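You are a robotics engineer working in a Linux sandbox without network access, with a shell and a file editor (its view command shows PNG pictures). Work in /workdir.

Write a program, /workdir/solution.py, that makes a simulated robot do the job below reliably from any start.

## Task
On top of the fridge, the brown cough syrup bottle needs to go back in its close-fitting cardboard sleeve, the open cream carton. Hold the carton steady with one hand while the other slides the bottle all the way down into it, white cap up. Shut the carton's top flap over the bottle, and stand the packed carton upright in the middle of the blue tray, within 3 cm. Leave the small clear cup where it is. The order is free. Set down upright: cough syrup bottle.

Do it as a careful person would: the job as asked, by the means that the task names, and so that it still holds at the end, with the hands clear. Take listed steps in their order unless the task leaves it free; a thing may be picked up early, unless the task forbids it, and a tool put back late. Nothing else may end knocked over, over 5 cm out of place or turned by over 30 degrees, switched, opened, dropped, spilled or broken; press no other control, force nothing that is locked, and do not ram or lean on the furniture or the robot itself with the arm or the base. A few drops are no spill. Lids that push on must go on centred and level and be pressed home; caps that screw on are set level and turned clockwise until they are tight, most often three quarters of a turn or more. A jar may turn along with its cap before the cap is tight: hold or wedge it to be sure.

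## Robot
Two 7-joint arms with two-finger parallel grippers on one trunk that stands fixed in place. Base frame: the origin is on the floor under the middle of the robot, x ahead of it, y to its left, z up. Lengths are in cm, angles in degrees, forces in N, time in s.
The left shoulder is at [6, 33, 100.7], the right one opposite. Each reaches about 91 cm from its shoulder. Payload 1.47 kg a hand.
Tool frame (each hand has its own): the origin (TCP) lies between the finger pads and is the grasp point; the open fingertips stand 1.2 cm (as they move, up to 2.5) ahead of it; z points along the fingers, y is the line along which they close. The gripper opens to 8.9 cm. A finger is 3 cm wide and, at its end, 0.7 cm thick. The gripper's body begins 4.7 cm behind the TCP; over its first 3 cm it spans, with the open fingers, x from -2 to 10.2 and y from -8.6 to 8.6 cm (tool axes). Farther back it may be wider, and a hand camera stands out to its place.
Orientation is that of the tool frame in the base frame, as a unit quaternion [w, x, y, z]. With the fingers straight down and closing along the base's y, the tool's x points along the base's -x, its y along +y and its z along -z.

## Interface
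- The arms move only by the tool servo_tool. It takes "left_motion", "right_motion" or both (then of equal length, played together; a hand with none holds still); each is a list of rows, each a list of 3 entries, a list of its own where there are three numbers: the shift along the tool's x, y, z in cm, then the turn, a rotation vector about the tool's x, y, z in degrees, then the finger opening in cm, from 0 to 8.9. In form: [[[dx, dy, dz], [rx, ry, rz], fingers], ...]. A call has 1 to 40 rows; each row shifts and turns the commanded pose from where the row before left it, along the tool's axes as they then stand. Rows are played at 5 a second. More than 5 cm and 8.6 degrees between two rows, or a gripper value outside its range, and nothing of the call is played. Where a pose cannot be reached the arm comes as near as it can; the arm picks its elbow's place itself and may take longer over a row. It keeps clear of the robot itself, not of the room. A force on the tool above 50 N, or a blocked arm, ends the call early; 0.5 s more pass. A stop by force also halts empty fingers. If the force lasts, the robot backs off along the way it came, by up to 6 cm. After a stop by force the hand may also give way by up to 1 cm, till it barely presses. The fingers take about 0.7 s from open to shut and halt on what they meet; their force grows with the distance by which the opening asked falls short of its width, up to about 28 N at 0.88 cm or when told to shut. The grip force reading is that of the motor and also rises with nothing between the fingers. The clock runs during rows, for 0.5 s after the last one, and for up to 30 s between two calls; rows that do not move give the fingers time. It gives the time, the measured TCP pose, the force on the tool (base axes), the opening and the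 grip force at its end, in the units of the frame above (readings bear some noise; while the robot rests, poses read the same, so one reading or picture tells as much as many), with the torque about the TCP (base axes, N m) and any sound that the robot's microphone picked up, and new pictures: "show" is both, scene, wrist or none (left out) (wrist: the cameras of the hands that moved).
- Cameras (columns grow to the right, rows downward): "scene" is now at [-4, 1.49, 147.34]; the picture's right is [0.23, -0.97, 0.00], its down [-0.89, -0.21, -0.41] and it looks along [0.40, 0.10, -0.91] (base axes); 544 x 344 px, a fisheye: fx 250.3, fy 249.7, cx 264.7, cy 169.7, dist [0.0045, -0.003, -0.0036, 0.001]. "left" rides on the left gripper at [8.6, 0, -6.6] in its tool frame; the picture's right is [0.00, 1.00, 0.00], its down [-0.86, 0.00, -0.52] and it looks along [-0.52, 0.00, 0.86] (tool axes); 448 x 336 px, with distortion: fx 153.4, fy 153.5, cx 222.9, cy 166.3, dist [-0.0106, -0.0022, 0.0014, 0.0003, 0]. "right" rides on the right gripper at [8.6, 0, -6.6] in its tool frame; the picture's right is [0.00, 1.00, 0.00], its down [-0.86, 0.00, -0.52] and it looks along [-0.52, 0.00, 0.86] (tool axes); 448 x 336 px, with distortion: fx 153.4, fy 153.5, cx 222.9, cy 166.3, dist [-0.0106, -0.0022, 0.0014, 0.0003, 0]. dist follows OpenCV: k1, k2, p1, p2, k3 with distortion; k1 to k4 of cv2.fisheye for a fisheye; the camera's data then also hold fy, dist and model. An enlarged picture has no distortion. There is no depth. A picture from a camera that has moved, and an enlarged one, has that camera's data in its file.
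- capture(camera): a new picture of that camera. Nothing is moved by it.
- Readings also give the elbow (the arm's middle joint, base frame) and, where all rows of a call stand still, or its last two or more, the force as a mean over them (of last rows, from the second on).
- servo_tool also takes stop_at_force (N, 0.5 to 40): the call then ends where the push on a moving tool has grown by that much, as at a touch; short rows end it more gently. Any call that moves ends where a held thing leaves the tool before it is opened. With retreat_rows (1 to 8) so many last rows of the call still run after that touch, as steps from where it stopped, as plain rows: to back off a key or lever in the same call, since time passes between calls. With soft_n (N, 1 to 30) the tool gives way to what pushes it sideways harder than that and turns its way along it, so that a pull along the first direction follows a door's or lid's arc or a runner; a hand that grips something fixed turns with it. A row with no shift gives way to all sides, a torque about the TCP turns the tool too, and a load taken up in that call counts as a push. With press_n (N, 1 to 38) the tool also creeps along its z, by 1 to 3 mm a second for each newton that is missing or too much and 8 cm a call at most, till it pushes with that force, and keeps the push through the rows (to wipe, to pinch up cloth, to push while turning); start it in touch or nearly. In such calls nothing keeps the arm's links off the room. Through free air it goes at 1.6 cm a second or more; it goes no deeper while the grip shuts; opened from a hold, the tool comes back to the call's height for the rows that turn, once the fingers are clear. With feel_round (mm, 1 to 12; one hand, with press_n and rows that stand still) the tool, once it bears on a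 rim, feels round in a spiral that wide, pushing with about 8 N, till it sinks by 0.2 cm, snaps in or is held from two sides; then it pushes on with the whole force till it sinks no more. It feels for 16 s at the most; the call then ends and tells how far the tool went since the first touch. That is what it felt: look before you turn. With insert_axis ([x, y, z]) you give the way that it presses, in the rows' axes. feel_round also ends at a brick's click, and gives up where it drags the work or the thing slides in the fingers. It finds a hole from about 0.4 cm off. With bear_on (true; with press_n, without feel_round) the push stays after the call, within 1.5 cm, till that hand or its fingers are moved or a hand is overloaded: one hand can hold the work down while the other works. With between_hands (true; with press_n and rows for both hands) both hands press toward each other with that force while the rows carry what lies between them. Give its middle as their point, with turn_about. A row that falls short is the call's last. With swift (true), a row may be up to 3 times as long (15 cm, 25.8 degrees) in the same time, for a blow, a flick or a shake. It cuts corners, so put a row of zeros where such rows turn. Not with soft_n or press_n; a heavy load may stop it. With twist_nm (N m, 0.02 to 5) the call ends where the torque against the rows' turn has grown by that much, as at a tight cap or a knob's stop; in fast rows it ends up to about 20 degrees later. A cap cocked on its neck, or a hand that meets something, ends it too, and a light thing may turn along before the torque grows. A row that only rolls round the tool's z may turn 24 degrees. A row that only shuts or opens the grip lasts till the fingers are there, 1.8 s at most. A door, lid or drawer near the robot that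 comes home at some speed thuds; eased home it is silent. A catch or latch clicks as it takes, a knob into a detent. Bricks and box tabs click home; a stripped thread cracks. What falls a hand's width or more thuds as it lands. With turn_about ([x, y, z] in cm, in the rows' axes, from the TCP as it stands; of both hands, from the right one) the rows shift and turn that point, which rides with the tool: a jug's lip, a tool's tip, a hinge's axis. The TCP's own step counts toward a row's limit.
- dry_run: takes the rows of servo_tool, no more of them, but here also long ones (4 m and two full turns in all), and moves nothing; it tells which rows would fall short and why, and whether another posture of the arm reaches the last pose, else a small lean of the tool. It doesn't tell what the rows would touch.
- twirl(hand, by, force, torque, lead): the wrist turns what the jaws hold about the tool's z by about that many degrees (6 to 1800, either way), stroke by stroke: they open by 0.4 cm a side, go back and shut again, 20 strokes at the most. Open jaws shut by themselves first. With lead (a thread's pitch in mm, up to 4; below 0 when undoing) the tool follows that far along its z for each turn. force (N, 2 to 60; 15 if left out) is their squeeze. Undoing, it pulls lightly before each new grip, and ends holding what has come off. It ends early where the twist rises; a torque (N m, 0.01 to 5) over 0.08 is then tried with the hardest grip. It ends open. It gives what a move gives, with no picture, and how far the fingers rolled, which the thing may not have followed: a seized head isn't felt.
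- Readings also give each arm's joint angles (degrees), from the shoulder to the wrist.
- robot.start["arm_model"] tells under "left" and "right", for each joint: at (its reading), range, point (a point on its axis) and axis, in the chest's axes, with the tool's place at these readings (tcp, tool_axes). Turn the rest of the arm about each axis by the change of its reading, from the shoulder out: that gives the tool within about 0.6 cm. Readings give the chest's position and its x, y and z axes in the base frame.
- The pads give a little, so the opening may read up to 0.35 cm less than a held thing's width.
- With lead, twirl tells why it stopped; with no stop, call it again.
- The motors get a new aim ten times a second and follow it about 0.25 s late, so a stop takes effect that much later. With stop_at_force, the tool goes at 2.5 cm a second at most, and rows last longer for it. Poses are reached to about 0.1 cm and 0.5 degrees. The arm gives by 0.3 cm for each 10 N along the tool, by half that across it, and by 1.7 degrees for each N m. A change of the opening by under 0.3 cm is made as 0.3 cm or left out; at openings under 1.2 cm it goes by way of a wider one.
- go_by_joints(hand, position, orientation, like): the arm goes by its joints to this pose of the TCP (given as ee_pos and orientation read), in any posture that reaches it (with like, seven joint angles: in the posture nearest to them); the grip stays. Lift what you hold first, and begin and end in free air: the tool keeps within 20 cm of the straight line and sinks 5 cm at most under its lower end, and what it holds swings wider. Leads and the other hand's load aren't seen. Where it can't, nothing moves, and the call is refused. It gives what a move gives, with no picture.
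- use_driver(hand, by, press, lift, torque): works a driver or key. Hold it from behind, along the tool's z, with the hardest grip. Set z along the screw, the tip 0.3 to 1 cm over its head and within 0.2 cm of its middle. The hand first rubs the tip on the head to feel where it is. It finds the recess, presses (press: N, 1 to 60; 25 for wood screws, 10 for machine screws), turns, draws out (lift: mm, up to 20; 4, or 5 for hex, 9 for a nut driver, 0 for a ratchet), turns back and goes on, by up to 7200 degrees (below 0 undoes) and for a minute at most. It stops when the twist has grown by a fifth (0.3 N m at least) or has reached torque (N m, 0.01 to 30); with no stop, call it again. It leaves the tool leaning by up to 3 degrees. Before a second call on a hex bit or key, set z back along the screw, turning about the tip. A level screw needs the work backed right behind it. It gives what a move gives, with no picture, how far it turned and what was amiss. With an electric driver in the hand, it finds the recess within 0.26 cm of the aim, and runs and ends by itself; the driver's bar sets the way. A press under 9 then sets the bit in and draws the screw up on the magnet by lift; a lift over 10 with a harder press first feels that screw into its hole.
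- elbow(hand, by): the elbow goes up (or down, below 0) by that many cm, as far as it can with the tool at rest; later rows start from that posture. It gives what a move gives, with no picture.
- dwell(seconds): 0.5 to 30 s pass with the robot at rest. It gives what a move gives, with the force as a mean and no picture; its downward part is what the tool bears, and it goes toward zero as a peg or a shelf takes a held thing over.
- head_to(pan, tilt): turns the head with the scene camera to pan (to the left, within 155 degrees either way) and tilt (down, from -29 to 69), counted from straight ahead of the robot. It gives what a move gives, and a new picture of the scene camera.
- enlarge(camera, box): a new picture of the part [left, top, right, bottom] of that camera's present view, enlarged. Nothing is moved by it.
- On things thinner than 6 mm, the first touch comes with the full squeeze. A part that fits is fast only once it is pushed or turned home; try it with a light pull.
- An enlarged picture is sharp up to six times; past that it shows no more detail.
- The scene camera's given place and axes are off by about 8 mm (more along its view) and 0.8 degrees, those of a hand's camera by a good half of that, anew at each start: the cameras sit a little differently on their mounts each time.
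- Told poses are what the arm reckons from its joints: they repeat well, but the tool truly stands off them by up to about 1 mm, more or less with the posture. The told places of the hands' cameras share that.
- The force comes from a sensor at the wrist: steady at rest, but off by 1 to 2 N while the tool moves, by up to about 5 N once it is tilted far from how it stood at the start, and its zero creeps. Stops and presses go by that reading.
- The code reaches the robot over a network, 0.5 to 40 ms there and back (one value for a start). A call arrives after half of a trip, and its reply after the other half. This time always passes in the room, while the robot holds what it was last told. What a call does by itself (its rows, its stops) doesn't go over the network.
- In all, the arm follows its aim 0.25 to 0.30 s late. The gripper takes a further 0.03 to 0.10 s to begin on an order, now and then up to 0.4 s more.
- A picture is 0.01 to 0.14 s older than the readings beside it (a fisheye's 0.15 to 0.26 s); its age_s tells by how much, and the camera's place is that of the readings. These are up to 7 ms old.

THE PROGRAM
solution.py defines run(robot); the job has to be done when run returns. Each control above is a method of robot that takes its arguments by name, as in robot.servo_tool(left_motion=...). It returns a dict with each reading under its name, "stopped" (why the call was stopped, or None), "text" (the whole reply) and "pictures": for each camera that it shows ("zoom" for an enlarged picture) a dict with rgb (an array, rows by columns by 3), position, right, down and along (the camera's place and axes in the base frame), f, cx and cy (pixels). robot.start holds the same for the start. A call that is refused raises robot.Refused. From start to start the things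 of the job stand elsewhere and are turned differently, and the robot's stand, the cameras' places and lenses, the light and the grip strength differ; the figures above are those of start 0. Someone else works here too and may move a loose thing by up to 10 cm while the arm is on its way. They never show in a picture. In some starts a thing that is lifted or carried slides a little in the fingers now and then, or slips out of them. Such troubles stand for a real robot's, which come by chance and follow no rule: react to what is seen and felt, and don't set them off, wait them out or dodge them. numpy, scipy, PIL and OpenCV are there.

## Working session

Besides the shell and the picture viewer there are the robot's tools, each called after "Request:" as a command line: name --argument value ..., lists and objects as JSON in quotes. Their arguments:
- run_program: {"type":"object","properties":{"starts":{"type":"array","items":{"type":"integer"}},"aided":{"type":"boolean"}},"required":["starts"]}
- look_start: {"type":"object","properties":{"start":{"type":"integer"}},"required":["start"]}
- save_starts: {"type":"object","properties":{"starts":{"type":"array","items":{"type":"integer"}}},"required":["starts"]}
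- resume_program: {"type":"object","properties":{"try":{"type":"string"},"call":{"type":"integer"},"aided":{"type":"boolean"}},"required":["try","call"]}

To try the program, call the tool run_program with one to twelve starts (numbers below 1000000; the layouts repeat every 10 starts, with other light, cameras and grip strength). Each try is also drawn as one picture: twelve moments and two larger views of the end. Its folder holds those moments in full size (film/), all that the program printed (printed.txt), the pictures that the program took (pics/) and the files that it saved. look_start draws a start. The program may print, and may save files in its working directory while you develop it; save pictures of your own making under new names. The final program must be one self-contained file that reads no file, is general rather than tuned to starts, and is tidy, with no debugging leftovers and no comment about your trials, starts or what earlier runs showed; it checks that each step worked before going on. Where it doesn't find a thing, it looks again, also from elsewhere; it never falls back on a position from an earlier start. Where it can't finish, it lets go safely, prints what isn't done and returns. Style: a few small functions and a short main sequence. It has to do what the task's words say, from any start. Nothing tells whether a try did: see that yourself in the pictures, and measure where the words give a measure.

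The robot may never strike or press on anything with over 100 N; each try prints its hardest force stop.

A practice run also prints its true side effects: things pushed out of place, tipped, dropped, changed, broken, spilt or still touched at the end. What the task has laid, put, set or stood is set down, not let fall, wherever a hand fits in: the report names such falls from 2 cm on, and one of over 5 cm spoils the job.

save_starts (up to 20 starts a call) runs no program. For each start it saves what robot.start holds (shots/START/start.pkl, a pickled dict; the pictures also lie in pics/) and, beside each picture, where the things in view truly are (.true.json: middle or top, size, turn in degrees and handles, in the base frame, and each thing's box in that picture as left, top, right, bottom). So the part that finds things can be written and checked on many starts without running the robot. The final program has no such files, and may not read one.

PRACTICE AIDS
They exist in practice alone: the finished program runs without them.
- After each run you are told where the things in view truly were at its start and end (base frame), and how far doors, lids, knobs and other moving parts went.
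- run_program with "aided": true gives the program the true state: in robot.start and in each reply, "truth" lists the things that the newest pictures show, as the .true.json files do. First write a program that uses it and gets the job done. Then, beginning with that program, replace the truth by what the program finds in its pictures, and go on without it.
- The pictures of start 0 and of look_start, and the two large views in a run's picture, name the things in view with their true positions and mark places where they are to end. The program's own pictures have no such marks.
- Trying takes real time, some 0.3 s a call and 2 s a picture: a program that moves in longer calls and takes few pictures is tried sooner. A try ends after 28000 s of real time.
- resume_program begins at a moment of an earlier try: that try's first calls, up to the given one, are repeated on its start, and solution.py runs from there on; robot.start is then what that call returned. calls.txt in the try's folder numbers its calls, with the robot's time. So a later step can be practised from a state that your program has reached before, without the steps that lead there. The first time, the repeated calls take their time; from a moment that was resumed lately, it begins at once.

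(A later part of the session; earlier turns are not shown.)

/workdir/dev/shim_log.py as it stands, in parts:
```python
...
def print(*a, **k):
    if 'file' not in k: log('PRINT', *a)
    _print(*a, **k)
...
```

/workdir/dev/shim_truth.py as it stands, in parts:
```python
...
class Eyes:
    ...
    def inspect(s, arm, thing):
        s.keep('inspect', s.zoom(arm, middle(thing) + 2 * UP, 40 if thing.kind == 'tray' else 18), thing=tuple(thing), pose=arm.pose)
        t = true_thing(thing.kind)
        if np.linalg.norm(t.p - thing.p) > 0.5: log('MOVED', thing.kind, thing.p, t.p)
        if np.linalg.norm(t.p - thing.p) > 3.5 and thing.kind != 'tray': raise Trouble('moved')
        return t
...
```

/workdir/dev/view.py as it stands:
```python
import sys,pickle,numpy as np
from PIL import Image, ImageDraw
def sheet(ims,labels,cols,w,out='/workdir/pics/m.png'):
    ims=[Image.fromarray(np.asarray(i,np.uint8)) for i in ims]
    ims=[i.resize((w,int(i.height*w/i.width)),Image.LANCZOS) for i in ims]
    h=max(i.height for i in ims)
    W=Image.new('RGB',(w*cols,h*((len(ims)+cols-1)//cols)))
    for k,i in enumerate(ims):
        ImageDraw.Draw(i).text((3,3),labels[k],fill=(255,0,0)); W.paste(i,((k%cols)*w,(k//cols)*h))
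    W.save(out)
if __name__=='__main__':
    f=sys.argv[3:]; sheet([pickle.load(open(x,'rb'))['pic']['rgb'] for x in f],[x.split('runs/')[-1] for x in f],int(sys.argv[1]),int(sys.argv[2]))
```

View /workdir/pics/m.png

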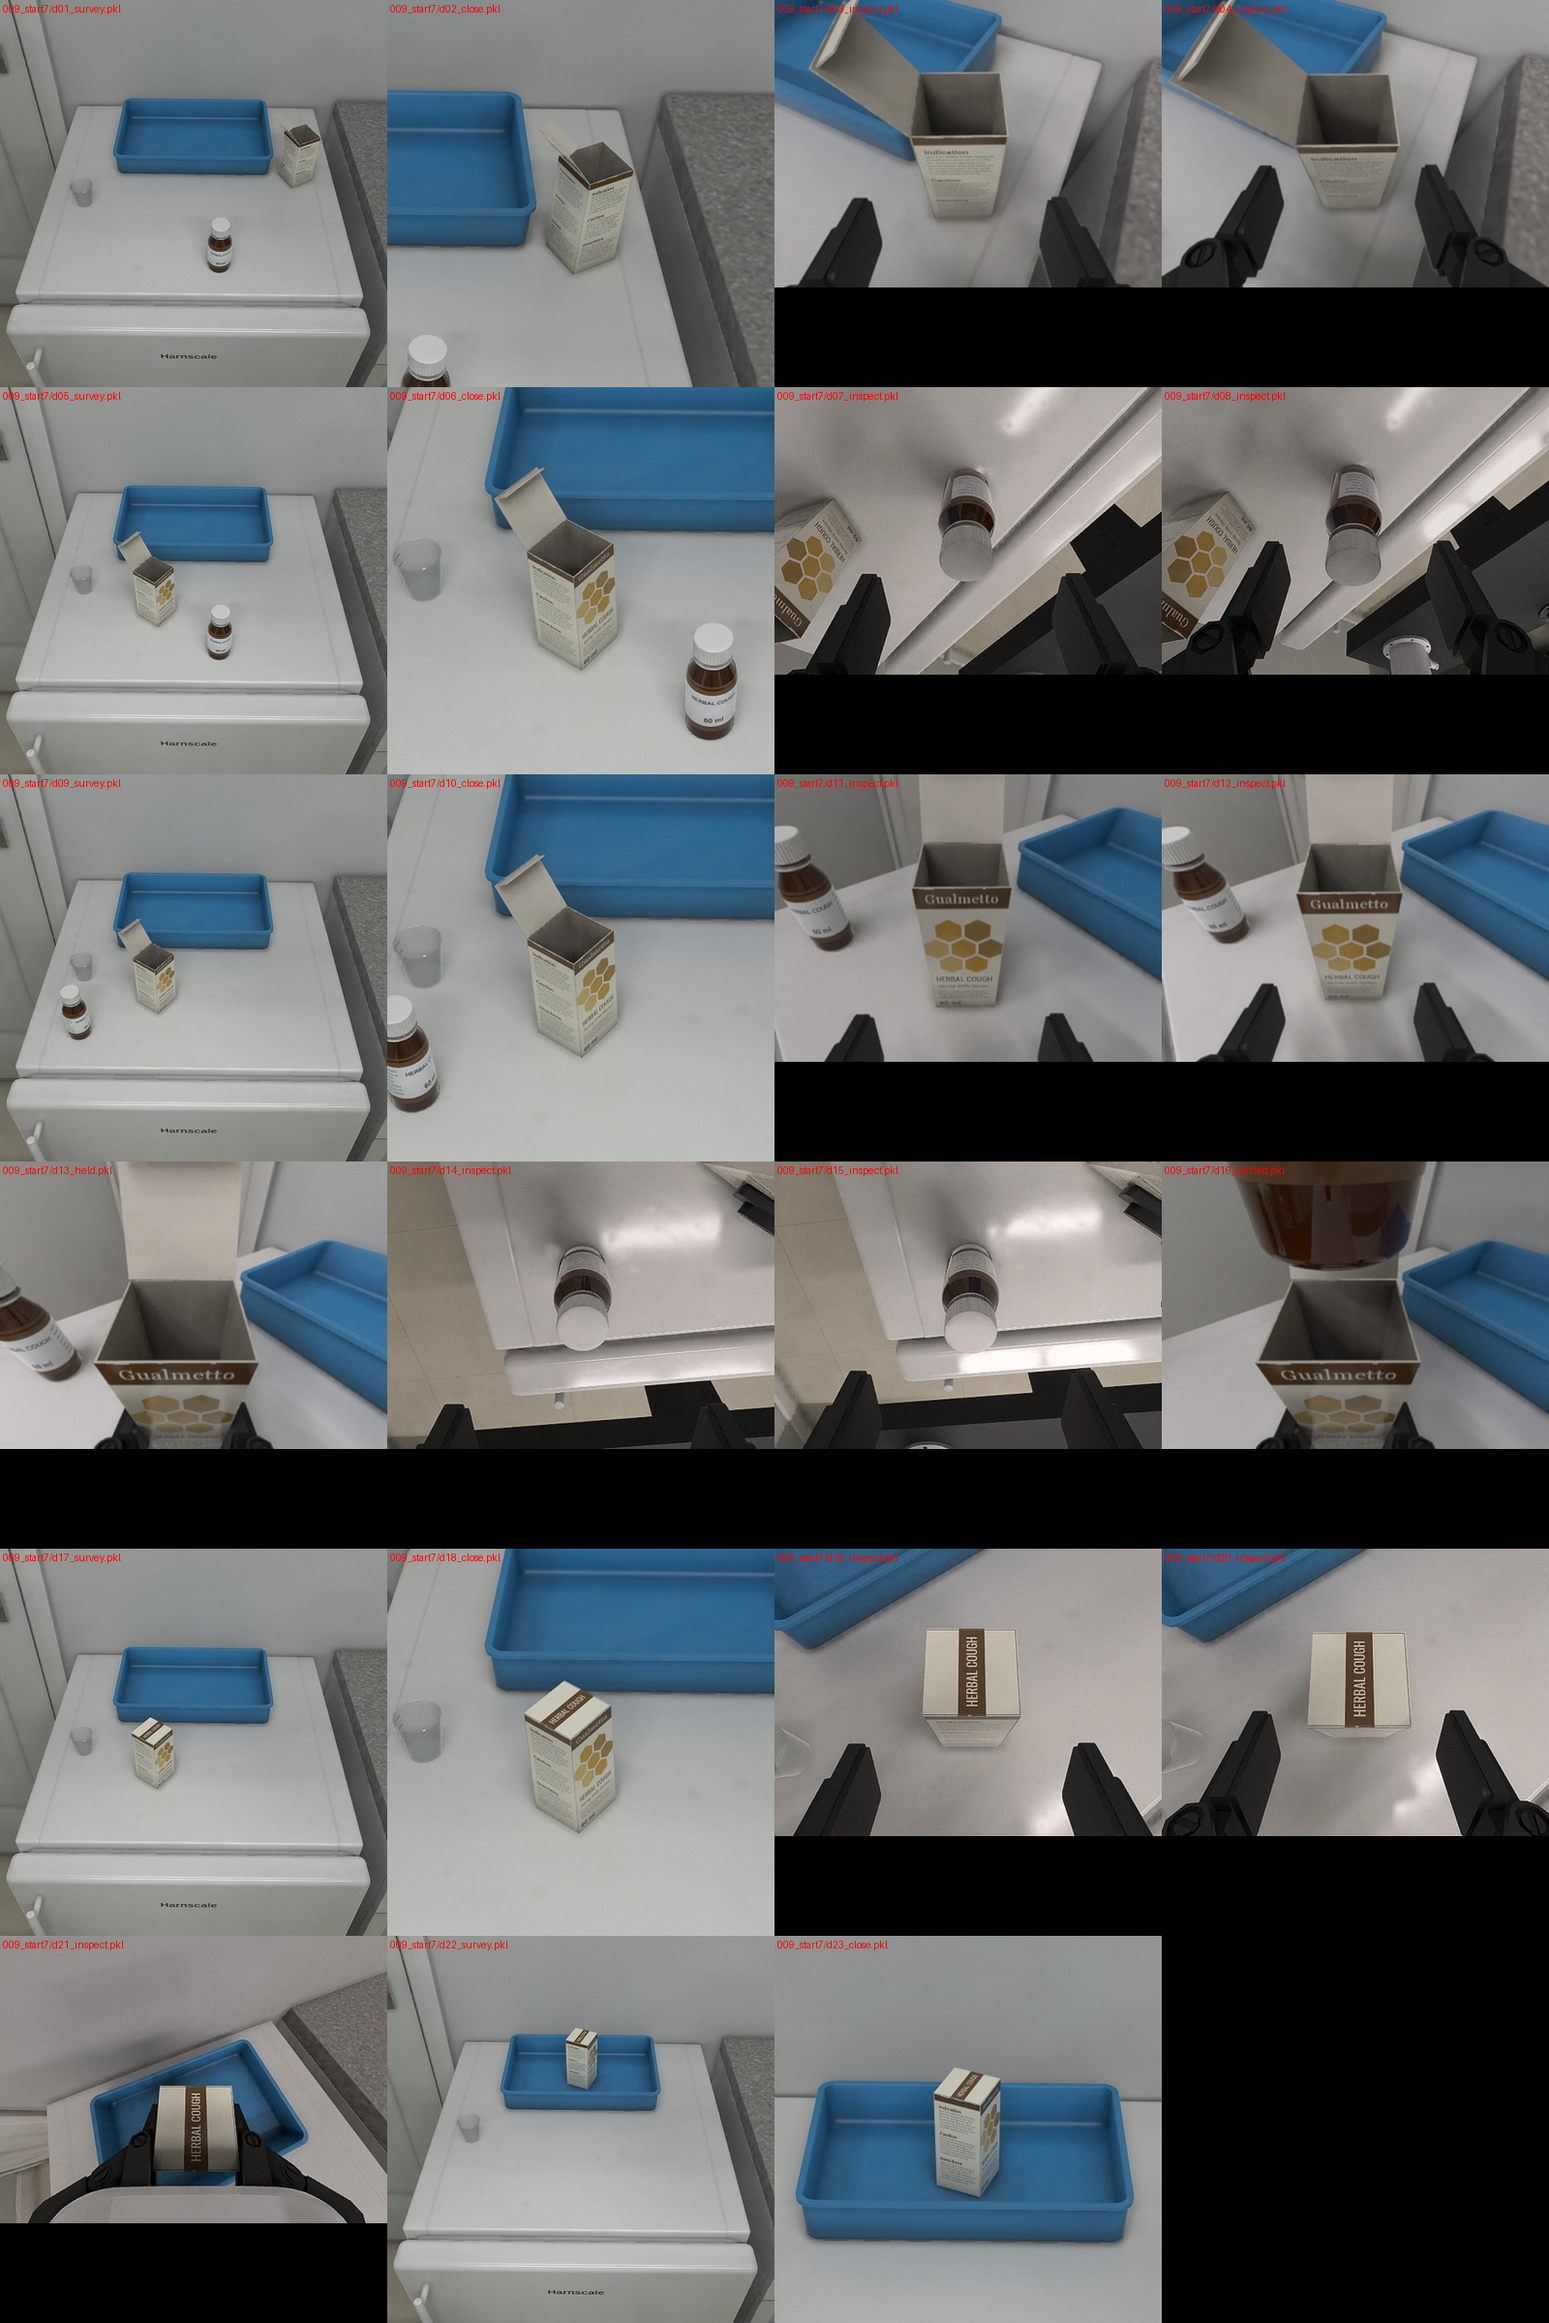

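Request:
run_program --starts '[10,11,12,13,14,15,16,17,18,19,20,21]' --aided true

```text
start 10: the program ran to its end; ended at 122 s after 73 calls; force stops 0; side effects: none; picture: runs/010_start10/film.png
truly, at the start (base frame, cm): cough syrup bottle middle [47.6, 24.0, 89.8], turned 179.0 degrees; opened cough syrup carton middle [64.6, -22.9, 90.3], turned 29.0 degrees; opened cough syrup carton top [64.6, -22.9, 85.3], turned 29.0 degrees; cough syrup carton flap middle [62.8, -19.6, 97.6], turned to 125.0 degrees (shut 0.0, open 170.0); blue stock tray top [63.4, 0.6, 85.3], turned -33.0 degrees; lid middle [47.6, 24.0, 94.2], turned 179.0 degrees; dosing cup middle [55.0, 26.8, 87.1], turned -180.0 degrees; blue stock tray middle [63.4, 0.6, 87.5], turned -33.0 degrees
truly, at the end (base frame, cm): cough syrup bottle middle [63.5, 0.7, 90.6], turned -123.0 degrees; opened cough syrup carton middle [63.4, 0.7, 90.7], turned -60.0 degrees; opened cough syrup carton top [63.4, 0.7, 85.7], turned -60.0 degrees; cough syrup carton flap middle [63.4, 0.7, 96.2], turned to -0.0 degrees (shut 0.0, open 170.0); blue stock tray top [63.4, 0.6, 85.3], turned -33.0 degrees; dosing cup middle [55.0, 26.8, 87.1], turned -180.0 degrees
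truly, parts that move: cough syrup carton flap turns from 0 (shut) to 170 (open) degrees: 125 at the start, -0 to 125.4 on the way, -0 at the end; top supply chest drawer slides from 0 (shut) to 445 (open) mm: 0 at the start, 0 to 0 on the way, 0 at the end
done

start 11: the program ran to its end; ended at 125 s after 73 calls; force stops 0; side effects: none; picture: runs/010_start11/film.png
truly, at the start (base frame, cm): cough syrup bottle middle [51.7, 18.2, 89.8], turned -138.0 degrees; opened cough syrup carton middle [48.6, 5.4, 90.3], turned 96.0 degrees; opened cough syrup carton top [48.6, 5.4, 85.3], turned 96.0 degrees; cough syrup carton flap middle [44.9, 5.0, 97.6], turned to 125.0 degrees (shut 0.0, open 170.0); blue stock tray top [72.7, 16.5, 85.3], turned -74.0 degrees; lid middle [51.7, 18.2, 94.2], turned -138.0 degrees; dosing cup middle [50.0, 26.0, 87.1], turned -180.0 degrees
truly, at the end (base frame, cm): cough syrup bottle middle [72.7, 16.5, 90.6], turned -41.0 degrees; opened cough syrup carton middle [72.7, 16.5, 90.7], turned -14.0 degrees; opened cough syrup carton top [72.7, 16.5, 85.7], turned -14.0 degrees; cough syrup carton flap middle [72.7, 16.5, 96.2], turned to -0.0 degrees (shut 0.0, open 170.0); blue stock tray top [72.7, 16.5, 85.3], turned -74.0 degrees; dosing cup middle [50.0, 26.0, 87.1], turned -180.0 degrees
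truly, parts that move: cough syrup carton flap turns from 0 (shut) to 170 (open) degrees: 125 at the start, -0 to 125.4 on the way, -0 at the end; light switch rocker turns from -7 (shut) to 7 (open) degrees: 7 at the start, 7 to 7 on the way, 7 at the end; door lever turns from 0 (shut) to 40 (open) degrees: -0 at the start, -0 to -0 on the way, -0 at the end
done

start 12: the program ran to its end; ended at 151 s after 93 calls; force stops 0; side effects: none; picture: runs/010_start12/film.png
truly, at the start (base frame, cm): cough syrup bottle middle [62.3, 7.9, 89.8], turned -168.0 degrees; opened cough syrup carton middle [40.6, -19.8, 90.3], turned -159.0 degrees; opened cough syrup carton top [40.6, -19.8, 85.3], turned -159.0 degrees; cough syrup carton flap middle [42.0, -23.3, 97.6], turned to 125.0 degrees (shut 0.0, open 170.0); blue stock tray top [74.4, -16.8, 85.3], turned -87.0 degrees; dosing cup middle [50.0, 7.4, 87.1], turned -180.0 degrees; lid middle [62.3, 7.9, 94.2], turned -168.0 degrees
truly, at the end (base frame, cm): cough syrup bottle middle [74.5, -16.8, 90.6], turned -127.0 degrees; opened cough syrup carton middle [74.4, -16.8, 90.7], turned -77.0 degrees; opened cough syrup carton top [74.4, -16.8, 85.7], turned -77.0 degrees; cough syrup carton flap middle [74.4, -16.8, 96.2], turned to -0.0 degrees (shut 0.0, open 170.0); blue stock tray top [74.4, -16.8, 85.3], turned -87.0 degrees
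truly, parts that move: cough syrup carton flap turns from 0 (shut) to 170 (open) degrees: 125 at the start, -0 to 125.4 on the way, -0 at the end
done

start 13: the program ran to its end; ended at 132 s after 77 calls; force stops 0; side effects: none; picture: runs/010_start13/film.png
truly, at the start (base frame, cm): cough syrup bottle middle [63.3, 26.4, 89.8], turned 177.0 degrees; opened cough syrup carton middle [57.4, -12.3, 90.3], turned -63.0 degrees; opened cough syrup carton top [57.4, -12.3, 85.3], turned -63.0 degrees; cough syrup carton flap middle [60.7, -10.5, 97.6], turned to 125.0 degrees (shut 0.0, open 170.0); blue stock tray top [75.4, 6.9, 85.3], turned 70.0 degrees; lid middle [63.3, 26.4, 94.2], turned 177.0 degrees
truly, at the end (base frame, cm): cough syrup bottle middle [75.4, 6.8, 90.6], turned 178.0 degrees; opened cough syrup carton middle [75.3, 6.9, 90.7], turned -60.0 degrees; opened cough syrup carton top [75.3, 6.9, 85.7], turned -60.0 degrees; cough syrup carton flap middle [75.3, 6.9, 96.2], turned to -0.0 degrees (shut 0.0, open 170.0); blue stock tray top [75.4, 6.9, 85.3], turned 70.0 degrees
truly, parts that move: cough syrup carton flap turns from 0 (shut) to 170 (open) degrees: 125 at the start, -0 to 125.4 on the way, -0 at the end; light switch rocker turns from -7 (shut) to 7 (open) degrees: 7 at the start, 7 to 7 on the way, 7 at the end
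done

start 14: the program ran to its end; ended at 163 s after 89 calls; force stops 0; side effects: none; picture: runs/010_start14/film.png
truly, at the start (base frame, cm): cough syrup bottle middle [50.5, -0.2, 89.8], turned -32.0 degrees; opened cough syrup carton middle [61.6, -22.0, 90.3], turned 92.0 degrees; opened cough syrup carton top [61.6, -22.0, 85.3], turned 92.0 degrees; cough syrup carton flap middle [57.9, -22.1, 97.6], turned to 125.0 degrees (shut 0.0, open 170.0); blue stock tray top [83.4, 9.2, 85.3], turned -166.0 degrees; lid middle [50.5, -0.2, 94.2], turned -32.0 degrees; dosing cup middle [62.9, 22.0, 87.1], turned -180.0 degrees
truly, at the end (base frame, cm): cough syrup bottle middle [83.3, 9.3, 90.6], turned 154.0 degrees; opened cough syrup carton middle [83.4, 9.2, 90.7], turned -17.0 degrees; opened cough syrup carton top [83.4, 9.2, 85.7], turned -17.0 degrees; cough syrup carton flap middle [83.4, 9.2, 96.2], turned to -0.0 degrees (shut 0.0, open 170.0); blue stock tray top [83.4, 9.2, 85.3], turned -166.0 degrees
truly, parts that move: cough syrup carton flap turns from 0 (shut) to 170 (open) degrees: 125 at the start, -0 to 125.4 on the way, -0 at the end; top supply chest drawer slides from 0 (shut) to 445 (open) mm: 0 at the start, 0 to 0 on the way, 0 at the end; door lever turns from 0 (shut) to 40 (open) degrees: -0 at the start, -0 to -0 on the way, -0 at the end
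done

start 15: the program crashed; ended at 143 s after 89 calls; force stops 0; side effects: carton c tipped; stock tray was pushed out of place; picture: runs/010_start15/film.png
truly, at the start (base frame, cm): cough syrup bottle middle [61.0, 20.9, 89.8], turned 6.0 degrees; opened cough syrup carton middle [42.2, -16.6, 90.3], turned 155.0 degrees; opened cough syrup carton top [42.2, -16.6, 85.3], turned 155.0 degrees; cough syrup carton flap middle [40.6, -20.0, 97.6], turned to 125.0 degrees (shut 0.0, open 170.0); blue stock tray top [61.9, -8.3, 85.3], turned -11.0 degrees; dosing cup middle [51.9, 22.0, 87.1], turned -180.0 degrees
truly, at the end (base frame, cm): cough syrup bottle middle [56.3, -9.3, 87.2], turned 105.0 degrees; opened cough syrup carton middle [56.4, -9.1, 87.3], turned 16.0 degrees; opened cough syrup carton top [51.5, -10.4, 87.3], turned 16.0 degrees; cough syrup carton flap middle [61.7, -7.7, 87.3], turned to 0.0 degrees (shut 0.0, open 170.0); blue stock tray top [75.5, -13.0, 85.3], turned 0.0 degrees; lid middle [60.6, -8.2, 87.2], turned 105.0 degrees; blue stock tray middle [75.5, -13.0, 87.5], turned 0.0 degrees; light switch rocker middle [83.4, 17.0, 124.3], turned to 7.0 degrees (shut -7.0, open 7.0); dosing cup middle [51.9, 22.0, 87.1], turned -180.0 degrees
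truly, parts that move: cough syrup carton flap turns from 0 (shut) to 170 (open) degrees: 125 at the start, -0 to 125.5 on the way, 0 at the end; light switch rocker turns from -7 (shut) to 7 (open) degrees: 7 at the start, 7 to 7 on the way, 7 at the end; door lever turns from 0 (shut) to 40 (open) degrees: -0 at the start, -0 to -0 on the way, -0 at the end
trouble: stopped in row 7 (right hand): the held thing left the tool; the commanded pose is now the measured one
trouble: the left hand fell short
trouble: the left hand fell short
Traceback (most recent call last):
  File "solution.py", line 518, in run
    arm.park()
    ~~~~~~~~^^
  File "solution.py", line 156, in park
    self.go(raised(self.pose), aside)
    ~~~~~~~^^^^^^^^^^^^^^^^^^^^^^^^^^
  File "solution.py", line 126, in go
    raise Trouble(stopped or f"the {self.side} hand fell short")
<run_path>.Trouble: the left hand fell short

During handling of the above exception, another exception occurred:

Traceback (most recent call last):
  File "solution.py", line 580, in run
    def run(robot): _run(Spy(robot))
                    ~~~~^^^^^^^^^^^^
  File "solution.py", line 541, in run
    arm.release()
    ~~~~~~~~~~~^^
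  File "solution.py", line 149, in release
    self.go(backed(self.pose, 7), step=2)
    ~~~~~~~^^^^^^^^^^^^^^^^^^^^^^^^^^^^^^
  File "solution.py", line 126, in go
    raise Trouble(stopped or f"the {self.side} hand fell short")
<run_path>.Trouble: the left hand fell short

start 16: the program ran to its end; ended at 124 s after 77 calls; force stops 0; side effects: none; picture: runs/010_start16/film.png
truly, at the start (base frame, cm): cough syrup bottle middle [47.8, 25.4, 89.8], turned 146.0 degrees; opened cough syrup carton middle [52.8, -10.0, 90.3], turned -89.0 degrees; opened cough syrup carton top [52.8, -10.0, 85.3], turned -89.0 degrees; cough syrup carton flap middle [56.6, -9.9, 97.6], turned to 125.0 degrees (shut 0.0, open 170.0); blue stock tray top [72.8, -2.4, 85.3], turned 1.0 degrees; lid middle [47.8, 25.4, 94.2], turned 146.0 degrees; dosing cup middle [50.0, 16.4, 87.1], turned -180.0 degrees
truly, at the end (base frame, cm): cough syrup bottle middle [72.8, -2.3, 90.6], turned -171.0 degrees; opened cough syrup carton middle [72.8, -2.4, 90.7], turned -65.0 degrees; opened cough syrup carton top [72.8, -2.4, 85.7], turned -65.0 degrees; cough syrup carton flap middle [72.8, -2.4, 96.2], turned to -0.0 degrees (shut 0.0, open 170.0); blue stock tray top [72.8, -2.4, 85.3], turned 1.0 degrees; dosing cup middle [50.0, 16.4, 87.1], turned -180.0 degrees
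truly, parts that move: cough syrup carton flap turns from 0 (shut) to 170 (open) degrees: 125 at the start, -0 to 125.4 on the way, -0 at the end; light switch rocker turns from -7 (shut) to 7 (open) degrees: 7 at the start, 7 to 7 on the way, 7 at the end
done

start 17: the program crashed; ended at 160 s after 93 calls; force stops 0; side effects: carton c tipped; stock tray was pushed out of place; picture: runs/010_start17/film.png
truly, at the start (base frame, cm): cough syrup bottle middle [49.2, -2.7, 89.8], turned -83.0 degrees; opened cough syrup carton middle [70.7, -17.9, 90.3], turned 27.0 degrees; opened cough syrup carton top [70.7, -17.9, 85.3], turned 27.0 degrees; cough syrup carton flap middle [69.0, -14.5, 97.6], turned to 125.0 degrees (shut 0.0, open 170.0); blue stock tray top [80.4, 2.0, 85.3], turned -180.0 degrees; lid middle [49.2, -2.7, 94.2], turned -83.0 degrees
truly, at the end (base frame, cm): cough syrup bottle middle [88.5, 1.9, 87.5], turned -67.0 degrees; opened cough syrup carton middle [88.4, 2.1, 87.7], turned -65.0 degrees; opened cough syrup carton top [83.8, 0.0, 87.7], turned -65.0 degrees; cough syrup carton flap middle [93.4, 4.3, 87.7], turned to -0.0 degrees (shut 0.0, open 170.0); blue stock tray top [85.2, 0.5, 85.3], turned -180.0 degrees
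truly, parts that move: cough syrup carton flap turns from 0 (shut) to 170 (open) degrees: 125 at the start, -0 to 125.4 on the way, -0 at the end; top supply chest drawer slides from 0 (shut) to 445 (open) mm: 0 at the start, 0 to 0 on the way, 0 at the end
Traceback (most recent call last):
  File "solution.py", line 580, in run
    def run(robot): _run(Spy(robot))
                    ~~~~^^^^^^^^^^^^
  File "solution.py", line 519, in run
    scene = eyes.survey(packed)
  File "solution.py", line 617, in survey
    if k in scene and TRUTH[k]['tilt'] > 10: log('TIPPED', k, TRUTH[k]); raise SystemError('tipped')
                                                                         ^^^^^^^^^^^^^^^^^^^^^^^^^^^
SystemError: tipped

start 18: the program ran to its end; ended at 127 s after 73 calls; force stops 0; side effects: none; picture: runs/010_start18/film.png
truly, at the start (base frame, cm): cough syrup bottle middle [45.1, 13.5, 89.8], turned -114.0 degrees; opened cough syrup carton middle [49.6, -13.8, 90.3], turned 126.0 degrees; opened cough syrup carton top [49.6, -13.8, 85.3], turned 126.0 degrees; cough syrup carton flap middle [46.6, -16.0, 97.6], turned to 125.0 degrees (shut 0.0, open 170.0); blue stock tray top [76.4, 3.1, 85.3], turned 86.0 degrees; lid middle [45.1, 13.5, 94.2], turned -114.0 degrees; dosing cup middle [55.0, 7.8, 87.1], turned -180.0 degrees
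truly, at the end (base frame, cm): cough syrup bottle middle [76.5, 3.1, 90.6], turned -34.0 degrees; opened cough syrup carton middle [76.5, 3.1, 90.7], turned -23.0 degrees; opened cough syrup carton top [76.5, 3.1, 85.7], turned -23.0 degrees; cough syrup carton flap middle [76.5, 3.1, 96.2], turned to -0.0 degrees (shut 0.0, open 170.0); blue stock tray top [76.4, 3.1, 85.3], turned 86.0 degrees
truly, parts that move: cough syrup carton flap turns from 0 (shut) to 170 (open) degrees: 125 at the start, -0 to 125.4 on the way, -0 at the end; light switch rocker turns from -7 (shut) to 7 (open) degrees: 7 at the start, 7 to 7 on the way, 7 at the end
done

start 19: the program ran to its end; ended at 158 s after 89 calls; force stops 0; side effects: none; picture: runs/010_start19/film.png
truly, at the start (base frame, cm): cough syrup bottle middle [83.7, 21.2, 89.8], turned -129.0 degrees; opened cough syrup carton middle [65.6, 10.9, 90.3], turned 54.0 degrees; opened cough syrup carton top [65.6, 10.9, 85.3], turned 54.0 degrees; cough syrup carton flap middle [62.6, 13.1, 97.6], turned to 125.0 degrees (shut 0.0, open 170.0); blue stock tray top [81.4, -2.9, 85.3], turned -176.0 degrees; dosing cup middle [66.2, 22.0, 87.1], turned -180.0 degrees
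truly, at the end (base frame, cm): cough syrup bottle middle [81.4, -2.7, 90.6], turned -88.0 degrees; opened cough syrup carton middle [81.4, -2.7, 90.7], turned -67.0 degrees; opened cough syrup carton top [81.4, -2.7, 85.7], turned -67.0 degrees; cough syrup carton flap middle [81.4, -2.7, 96.2], turned to -0.0 degrees (shut 0.0, open 170.0); blue stock tray top [81.4, -2.9, 85.3], turned -176.0 degrees
truly, parts that move: cough syrup carton flap turns from 0 (shut) to 170 (open) degrees: 125 at the start, -0 to 125.4 on the way, -0 at the end; light switch rocker turns from -7 (shut) to 7 (open) degrees: 7 at the start, 7 to 7 on the way, 7 at the end; door lever turns from 0 (shut) to 40 (open) degrees: -0 at the start, -0 to -0 on the way, -0 at the end
done

start 20: the program ran to its end; ended at 125 s after 75 calls; force stops 0; side effects: none; picture: runs/010_start20/film.png
truly, at the start (base frame, cm): cough syrup bottle middle [47.6, 24.0, 89.8], turned 179.0 degrees; opened cough syrup carton middle [64.6, -22.9, 90.3], turned 29.0 degrees; opened cough syrup carton top [64.6, -22.9, 85.3], turned 29.0 degrees; cough syrup carton flap middle [62.8, -19.6, 97.6], turned to 125.0 degrees (shut 0.0, open 170.0); blue stock tray top [63.4, 0.6, 85.3], turned -33.0 degrees; lid middle [47.6, 24.0, 94.2], turned 179.0 degrees; dosing cup middle [55.0, 26.8, 87.1], turned -180.0 degrees
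truly, at the end (base frame, cm): cough syrup bottle middle [63.4, 0.6, 90.6], turned -123.0 degrees; opened cough syrup carton middle [63.5, 0.6, 90.7], turned -59.0 degrees; opened cough syrup carton top [63.5, 0.6, 85.7], turned -59.0 degrees; cough syrup carton flap middle [63.5, 0.6, 96.2], turned to -0.0 degrees (shut 0.0, open 170.0); blue stock tray top [63.4, 0.6, 85.3], turned -33.0 degrees; dosing cup middle [55.0, 26.8, 87.1], turned -180.0 degrees
truly, parts that move: cough syrup carton flap turns from 0 (shut) to 170 (open) degrees: 125 at the start, -0 to 125.4 on the way, -0 at the end; top supply chest drawer slides from 0 (shut) to 445 (open) mm: 0 at the start, 0 to 0 on the way, 0 at the end
done

start 21: the program crashed; ended at 130 s after 79 calls; force stops 0; side effects: carton c tipped; stock tray was pushed out of place; opened cough syrup carton was let fall 3 cm into its place; picture: runs/010_start21/film.png
truly, at the start (base frame, cm): cough syrup bottle middle [51.7, 18.2, 89.8], turned -138.0 degrees; opened cough syrup carton middle [48.6, 5.4, 90.3], turned 96.0 degrees; opened cough syrup carton top [48.6, 5.4, 85.3], turned 96.0 degrees; cough syrup carton flap middle [44.9, 5.0, 97.6], turned to 125.0 degrees (shut 0.0, open 170.0); blue stock tray top [72.7, 16.5, 85.3], turned -74.0 degrees; lid middle [51.7, 18.2, 94.2], turned -138.0 degrees; dosing cup middle [50.0, 26.0, 87.1], turned -180.0 degrees
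truly, at the end (base frame, cm): cough syrup bottle middle [75.0, 22.1, 87.5], turned -107.0 degrees; opened cough syrup carton middle [74.9, 22.2, 87.7], turned -12.0 degrees; opened cough syrup carton top [70.0, 23.5, 87.7], turned -12.0 degrees; cough syrup carton flap middle [80.2, 20.9, 87.7], turned to 0.0 degrees (shut 0.0, open 170.0); blue stock tray top [73.2, 22.6, 85.3], turned -89.0 degrees; dosing cup middle [50.0, 26.0, 87.1], turned -180.0 degrees
truly, parts that move: cough syrup carton flap turns from 0 (shut) to 170 (open) degrees: 125 at the start, -0 to 125.4 on the way, 0 at the end; light switch rocker turns from -7 (shut) to 7 (open) degrees: 7 at the start, 7 to 7 on the way, 7 at the end; door lever turns from 0 (shut) to 40 (open) degrees: -0 at the start, -0 to -0 on the way, -0 at the end
Traceback (most recent call last):
  File "solution.py", line 580, in run
    def run(robot): _run(Spy(robot))
                    ~~~~^^^^^^^^^^^^
  File "solution.py", line 519, in run
    scene = eyes.survey(packed)
  File "solution.py", line 617, in survey
    if k in scene and TRUTH[k]['tilt'] > 10: log('TIPPED', k, TRUTH[k]); raise SystemError('tipped')
                                                                         ^^^^^^^^^^^^^^^^^^^^^^^^^^^
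SystemError: tipped
```

```bash
cd /workdir; for s in 15 17 21; do echo == $s; grep -n "" runs/010_start$s/log.txt | sed 's/ j\[[^]]*\]//; s/array//g' | awk '/PLAN carton/{n++} n>=2' | cut -c1-230 | head -24; done; for d in runs/010_start*; do echo $d; grep -E "MOVED|left the tool|set_down" $d/log.txt | sed 's/ j\[[^]]*\]//; s/array//g' | cut -c1-80; done
```

```text
== 15
50:PLAN carton ('right', ([45.9,  3.2, 93.1, 42. , 20. ]), ([61.9 , -8.3 , 93.4 , 23.85, 20.  ]), 7.5) 0.3s
51:#62 104s approach<move<bring r [ 43.8    1.39 100.62] h42 l19.9 F[0.4, 0.0, -0.1] w7.56 g0.0  
52:#64 107s approach<move<bring r [44.65  2.04 97.78] h42 l20.0 F[0.3, 0.0, -0.1] w7.56 g0.0  
53:#66 109s approach<move<bring r [45.96  3.23 93.15] h42 l20.0 F[0.2, -0.1, -0.1] w7.56 g0.0  
54:#67 111s grip<close_on<move r [45.84  3.25 93.18] h42 l20.0 F[-0.2, -0.5, 2.6] w4.55 g17.0  
55:#68 113s move<bring r [ 51.5   -0.79 100.71] h36 l19.9 F[0.1, -0.1, 0.1] w4.12 g0.0 stopped in row 7 (right hand): the held thing left the tool 
56:PRINT trouble: stopped in row 7 (right hand): the held thing left the tool; the commanded pose is now the measured one
57:#69 114s grip<release r [ 51.52  -0.83 100.7 ] h36 l19.9 F[0.2, 0.0, -0.1] w7.66 g0.0  
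58:#70 116s release r [ 49.55  -2.26 107.3 ] h36 l19.9 F[0.4, 0.1, -0.4] w7.66 g0.0  
59:#71 120s park r [ 35.2  -41.99 116.95] h36 l-0.1 F[0.3, -0.2, 0.1] w7.66 g0.2  
60:#72 122s park<<module> r [ 35.   -41.93 116.94] h-0 l-0.1 F[0.4, 0.0, -0.2] w7.66 g0.1  
61:SCENE {'tray': (([61.9, -8.3]), -11), 'carton': (([50.8,  1. ]), 51), 'cup': (([51.9, 22. ]), -90), 'fridge': (([61.5,  1.8]), 0)}
62:PLAN carton ('left', ([ 50.8,   1. ,  93.1, -39. ,  20. ]), ([ 61.9 ,  -8.3 ,  93.4 , -36.45,  20.  ]), 2.5) 0.2s
63:#76 125s approach<move<bring l [ 48.68   2.66 100.61] h-39 l20.1 F[0.1, 0.2, -0.1] w7.56 g0.1  
64:#78 127s approach<move<bring l [49.43  2.02 97.8 ] h-39 l20.1 F[-0.4, 0.0, -0.2] w7.56 g0.1  
65:#80 130s approach<move<bring l [50.78  0.97 93.13] h-39 l20.1 F[-0.3, 0.0, -0.2] w7.56 g0.0  
66:#81 132s grip<close_on<move l [50.9   0.98 93.18] h-39 l20.1 F[-0.1, 0.4, 0.1] w4.59 g17.1  
67:#82 134s move<bring l [61.77 -8.41 95.95] h-36 l20.0 F[-3.7, 0.5, -1.1] w4.69 g16.6  
68:MOVED tray [61.9 -8.3 85. ] [ 71.1 -12.7  85. ]
69:#84 136s move<bring l [ 70.13 -12.14  95.95] h-36 l19.8 F[-3.4, 0.2, 0.4] w4.69 g16.3  {'left hand out of reach, approached as far as the arm can': 'row 7 (row 7: the arm is stretched; short by 1.0 cm and 0.0 degrees)'}
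70:PRINT trouble: the left hand fell short
71:#85 138s grip<release l [ 70.26 -12.28  95.9 ] h-36 l20.3 F[-0.1, 0.1, -0.1] w7.56 g0.0  
72:#86 139s release l [ 68.22 -10.8  102.39] h-36 l20.3 F[-0.1, 0.0, -0.6] w7.56 g0.1  
73:#87 141s park l [ 68.18 -10.71 103.78] h-36 l20.2 F[-0.1, -0.1, -0.2] w7.56 g0.1  {'left hand out of reach, approached as far as the arm can': 'row 1 (row 1: the arm is stretched; short by 0.9 cm and 0.0 degrees)'}
== 17
61:PLAN carton ('right', ([50.3,  8.1, 93.1, 43. , 50. ]), ([80.4 ,  2.  , 93.4 , 25.19, 50.  ]), 7.5) 0.4s
62:#76 135s approach<move<bring r [45.84  3.92 98.19] h43 l50.1 F[0.4, 0.6, 0.1] w7.59 g0.0  
63:#78 137s approach<move<bring r [47.53  5.48 96.33] h43 l50.1 F[0.3, 0.5, 0.4] w7.59 g0.1  
64:#80 140s approach<move<bring r [50.31  8.14 93.13] h43 l50.1 F[0.3, 0.5, 0.0] w7.59 g0.0  
65:#81 142s grip<close_on<move r [50.3   8.14 93.13] h43 l50.1 F[0.3, 0.6, 0.1] w4.6 g13.0  
66:#82 146s move<bring r [ 80.36   1.98 100.95] h25 l50.6 F[0.4, 0.6, -1.0] w4.69 g14.8  
67:MOVED tray [80.4  2.  85. ] [85.5  0.6 85. ]
68:#84 148s move<bring r [85.48  0.58 96.29] h25 l50.6 F[1.9, 0.3, 3.1] w4.69 g14.8  
69:#85 149s set_down<move<bring r [85.56  0.62 96.2 ] h25 l50.4 F[1.0, 0.9, 1.2] w4.69 g15.6 stopped in row 3 (right hand): TOUCH 
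70:#86 150s set_down<move<bring r [85.54  0.63 96.15] h25 l50.4 F[1.0, 0.4, 1.1] w4.69 g15.5 stopped in row 3 (right hand): TOUCH 
71:#87 152s set_down<move<bring r [85.56  0.64 96.08] h25 l50.0 F[1.0, 1.0, 0.6] w4.69 g15.0 stopped in row 4 (right hand): TOUCH 
72:#88 153s grip<release<move r [85.45  0.65 96.1 ] h25 l50.0 F[0.2, 0.7, 0.4] w7.63 g0.1  
73:#89 155s release<move<bring r [ 80.66  -1.71 100.64] h25 l50.0 F[0.5, 0.1, 0.2] w7.63 g0.0  
74:#90 159s park r [ 35.15 -42.15 117.21] h25 l0.1 F[0.3, 0.0, -0.4] w7.63 g0.1  
75:#91 160s park<<module> r [ 35.02 -41.96 117.02] h0 l-0.1 F[0.2, 0.4, 0.0] w7.63 g0.0  
76:SCENE {'tray': (([85.2,  0.5]), -180), 'carton': (([88.4,  2.1]), 25), 'cup': (([63.4, 22. ]), -90), 'fridge': (([68.5,  1.8]), 0)}
77:TIPPED carton {'name': 'opened cough syrup carton', 'centre': [88.4, 2.1, 87.7], 'size': [4.7, 4.7, 10.7], 'yaw': -65.0, 'tilt': 90, 'foot_top_z': [85.4, 90.1], 'n': 93}
== 21
50:PLAN carton ('left', ([ 52.8,   3. ,  93.1, -52. ,  20. ]), ([ 72.7 ,  16.5 ,  93.4 , -13.89,  20.  ]), 7.5) 0.3s
51:#62 105s approach<move<bring l [ 51.1    5.17 100.62] h-52 l20.1 F[0.2, 0.1, 0.2] w7.56 g0.0  
52:#64 107s approach<move<bring l [51.73  4.35 97.81] h-52 l19.9 F[-0.1, -0.2, 0.3] w7.56 g0.0  
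53:#66 110s approach<move<bring l [52.82  2.95 93.05] h-52 l19.9 F[-0.2, -0.4, 0.2] w7.56 g0.0  
54:#67 112s grip<close_on<move l [52.83  2.96 93.08] h-52 l20.0 F[-0.4, -0.4, 0.6] w4.56 g15.3  
55:#68 115s move<bring l [ 72.69  16.45 100.86] h-14 l20.1 F[-0.1, -0.2, -1.6] w4.68 g16.2  
56:MOVED tray [72.7 16.5 85. ] [74.8 22.4 85. ]
57:#70 117s move<bring l [74.86 22.39 96.12] h-14 l20.2 F[0.3, -0.1, 1.3] w4.68 g16.6  
58:#71 118s set_down<move<bring l [74.87 22.33 95.99] h-14 l20.1 F[0.0, -0.1, -1.3] w4.68 g16.6 stopped in row 3 (left hand): TOUCH 
59:#72 120s set_down<move<bring l [74.79 22.44 95.64] h-14 l20.1 F[0.3, -0.1, -1.5] w4.68 g17.0 stopped in row 4 (left hand): TOUCH 
60:#73 121s set_down<move<bring l [74.94 22.37 95.35] h-14 l20.1 F[0.2, -0.3, -1.6] w4.68 g16.4 stopped in row 5 (left hand): TOUCH 
61:#74 123s grip<release<move l [74.82 22.37 95.43] h-14 l20.1 F[0.2, 0.0, -0.1] w7.6 g0.1  
62:#75 124s release<move<bring l [ 72.46  23.01 101.89] h-14 l20.1 F[-0.4, -0.1, -0.6] w7.6 g0.0  
63:#76 128s park l [ 34.93  41.84 117.11] h-14 l-0.3 F[-0.1, 0.1, 0.1] w7.6 g0.1  
64:#77 130s park<<module> l [ 35.    41.98 117.01] h0 l0.2 F[-0.1, -0.1, -0.2] w7.6 g0.0  
65:SCENE {'tray': (([73.2, 22.6]), -89), 'carton': (([74.9, 22.2]), 78), 'cup': (([50., 26.]), -90), 'fridge': (([68.5,  1.8]), 0)}
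66:TIPPED carton {'name': 'opened cough syrup carton', 'centre': [74.9, 22.2, 87.7], 'size': [4.7, 4.7, 10.7], 'yaw': -12.0, 'tilt': 90, 'foot_top_z': [85.4, 90.1], 'n': 79}
runs/010_start10
#17 32s set_down<move<bring r [49.04 10.59 94.66] h30 l0.0 F[0.0, -0.1, 0.4] w4.
#67 114s set_down<move<bring r [63.47  0.6  93.52] h30 l20.0 F[-0.2, 0.5, -0.3] 
runs/010_start11
#17 34s set_down<move<bring l [52.85  3.   95.14] h218 l-0.1 F[0.1, 0.2, 0.5] w4
#67 118s set_down<move<bring l [72.76 16.46 93.49] h-14 l20.2 F[-0.3, 0.0, 0.2] 
runs/010_start12
#17 32s set_down<move<bring r [51.7  -4.44 94.67] h32 l-0.1 F[-0.3, 0.2, 0.1] w4
#33 58s set_down<move<bring l [59.02 15.49 91.04] h-19 l0.1 F[0.2, 0.0, 0.2] w3.
#87 143s set_down<move<bring r [ 74.36 -16.86  93.58] h13 l35.3 F[0.6, -0.6, -0.
runs/010_start13
#17 31s set_down<move<bring r [55.   15.58 94.66] h30 l20.2 F[0.2, 0.1, 0.3] w4.
#71 120s set_down<move<bring r [75.3   6.85 93.43] h30 l50.1 F[-0.1, 0.2, 0.1] w
runs/010_start14
#17 32s set_down<move<bring r [56.9  5.5 94.7] h232 l-0.1 F[0.1, 0.0, 0.3] w4.6 
#33 66s set_down<move<bring l [54.5  20.4  91.11] h-15 l0.2 F[0.3, 0.0, -0.2] w3
#83 152s set_down<move<bring l [83.39  9.24 93.53] h-17 l50.0 F[-0.4, 0.0, 0.2] 
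runs/010_start15
#17 31s set_down<move<bring r [45.8   3.01 97.08] h42 l0.2 F[0.0, -0.2, 0.3] w4.
#18 32s set_down<move<bring r [45.79  3.01 97.08] h42 l0.3 F[-0.1, -0.2, 0.6] w4
#19 33s set_down<move<bring r [45.81  3.03 97.08] h42 l0.2 F[0.0, -0.2, 0.6] w4.
#68 113s move<bring r [ 51.5   -0.79 100.71] h36 l19.9 F[0.1, -0.1, 0.1] w4.12 g
PRINT trouble: stopped in row 7 (right hand): the held thing left the tool; the 
MOVED tray [61.9 -8.3 85. ] [ 71.1 -12.7  85. ]
runs/010_start16
#17 30s set_down<move<bring r [50.39  5.54 94.67] h41 l0.2 F[0.0, 0.2, 0.6] w4.6
#71 116s set_down<move<bring r [72.79 -2.4  93.55] h25 l35.4 F[0.1, 0.2, 0.4] w4
runs/010_start17
#17 34s set_down<move<bring r [50.31  8.   91.43] h-47 l65.0 F[0.3, 0.3, 0.3] w4
#33 66s set_down<move<bring l [48.13 22.96 91.18] h-13 l0.3 F[0.2, 0.0, 0.3] w3.
MOVED tray [80.4  2.  85. ] [85.5  0.6 85. ]
#85 149s set_down<move<bring r [85.56  0.62 96.2 ] h25 l50.4 F[1.0, 0.9, 1.2] w4
#86 150s set_down<move<bring r [85.54  0.63 96.15] h25 l50.4 F[1.0, 0.4, 1.1] w4
#87 152s set_down<move<bring r [85.56  0.64 96.08] h25 l50.0 F[1.0, 1.0, 0.6] w4
runs/010_start18
#17 32s set_down<move<bring r [51.85 -1.94 94.68] h229 l-0.2 F[0.1, 0.0, 0.4] w4
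#67 119s set_down<move<bring l [76.42  3.12 93.6 ] h-23 l35.1 F[0.2, 0.2, -0.3] 
runs/010_start19
#17 31s set_down<move<bring l [56.87  5.57 94.71] h217 l0.0 F[-0.1, -0.1, 0.6] w
#33 60s set_down<move<bring l [56.86 20.45 91.08] h-14 l50.0 F[-0.7, -1.1, -0.1]
#83 148s set_down<move<bring r [81.37 -2.7  93.61] h22 l50.8 F[0.5, 0.7, 0.3] w4
runs/010_start20
#17 32s set_down<move<bring r [49.07 10.58 94.62] h30 l-0.1 F[0.1, 0.0, 0.2] w4.
#69 117s set_down<move<bring r [63.48  0.55 93.52] h30 l20.1 F[-1.3, 0.3, -0.3] 
runs/010_start21
#17 31s set_down<move<bring l [52.86  3.05 94.63] h218 l-0.1 F[0.2, -0.4, 0.3] w
MOVED tray [72.7 16.5 85. ] [74.8 22.4 85. ]
#71 118s set_down<move<bring l [74.87 22.33 95.99] h-14 l20.1 F[0.0, -0.1, -1.3]
#72 120s set_down<move<bring l [74.79 22.44 95.64] h-14 l20.1 F[0.3, -0.1, -1.5]
#73 121s set_down<move<bring l [74.94 22.37 95.35] h-14 l20.1 F[0.2, -0.3, -1.6]
```

```bash
cd /workdir; ls runs/010_start17/film runs/010_start17/*.pkl | tr '\n' ' '; python3 dev/view.py 3 448 $(ls runs/010_start17/d*inspect.pkl | tail -1) $(ls runs/010_start21/d*inspect.pkl | tail -1) $(ls runs/010_start19/d*inspect.pkl | tail -1) $(ls runs/010_start17/d*close.pkl | tail -1) $(ls runs/010_start21/d*close.pkl | tail -1) $(ls runs/010_start15/d*close.pkl | tail -1); python3 - <<'E'
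import pickle,glob
for s in (17,21,19,15):
    d=pickle.load(open(sorted(glob.glob(f'/workdir/runs/010_start{s}/d*inspect.pkl'))[-1],'rb'))
    print(s,d['pose'].round(1),d['truth']['carton'],d['truth']['tray_top'])
E
```

```text
runs/010_start17/d01_survey.pkl runs/010_start17/d02_close.pkl runs/010_start17/d03_inspect.pkl runs/010_start17/d04_inspect.pkl runs/010_start17/d05_survey.pkl runs/010_start17/d06_close.pkl runs/010_start17/d07_inspect.pkl runs/010_start17/d08_inspect.pkl runs/010_start17/d09_survey.pkl runs/010_start17/d10_close.pkl runs/010_start17/d11_inspect.pkl runs/010_start17/d12_inspect.pkl runs/010_start17/d13_held.pkl runs/010_start17/d14_inspect.pkl runs/010_start17/d15_inspect.pkl runs/010_start17/d16_carried.pkl runs/010_start17/d17_carried.pkl runs/010_start17/d18_survey.pkl runs/010_start17/d19_close.pkl runs/010_start17/d20_inspect.pkl runs/010_start17/d21_inspect.pkl runs/010_start17/d22_inspect.pkl runs/010_start17/d23_survey.pkl runs/010_start17/d24_close.pkl  runs/010_start17/film: 00_0s.png 01_7s.png 02_30s.png 03_41s.png 04_55s.png 05_66s.png 06_85s.png 07_97s.png 08_110s.png 09_124s.png 10_148s.png 11_160s.png 17 [ 80.4   2.  100.9  25.2  50. ] {'name': 'opened cough syrup carton', 'centre': [78.9, 1.3, 95.8], 'size': [4.7, 4.7, 10.7], 'yaw': -65.0, 'tilt': 28, 'foot_top_z': [90.0, 101.7], 'n': 83} {'name': 'blue stock tray', 'top': [85.5, 0.6, 85.3], 'size': [17.0, 28.0], 'yaw': -180.0, 'n': 83}
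21 [ 72.7  16.5 100.9 -13.9  20. ] {'name': 'opened cough syrup carton', 'centre': [69.5, 17.2, 95.8], 'size': [4.7, 4.7, 10.7], 'yaw': -14.0, 'tilt': 36, 'foot_top_z': [90.1, 101.5], 'n': 69} {'name': 'blue stock tray', 'top': [74.8, 22.4, 85.3], 'size': [17.0, 28.0], 'yaw': -88.0, 'n': 69}
19 [ 81.4  -2.9 100.9  21.8  50. ] {'name': 'opened cough syrup carton', 'centre': [81.4, -2.7, 98.1], 'size': [4.7, 4.7, 10.7], 'yaw': -67.0, 'tilt': 0, 'foot_top_z': [92.7, 103.4], 'n': 81} {'name': 'blue stock tray', 'top': [81.4, -2.9, 85.3], 'size': [17.0, 28.0], 'yaw': -176.0, 'n': 81}
15 [ 61.9  -8.3  95.9 -36.5  20. ] {'name': 'opened cough syrup carton', 'centre': [60.1, -7.2, 90.9], 'size': [4.7, 4.7, 10.7], 'yaw': -36.0, 'tilt': 15, 'foot_top_z': [85.1, 96.7], 'n': 83} {'name': 'blue stock tray', 'top': [71.1, -12.7, 85.3], 'size': [17.0, 28.0], 'yaw': -19.0, 'n': 83}
```

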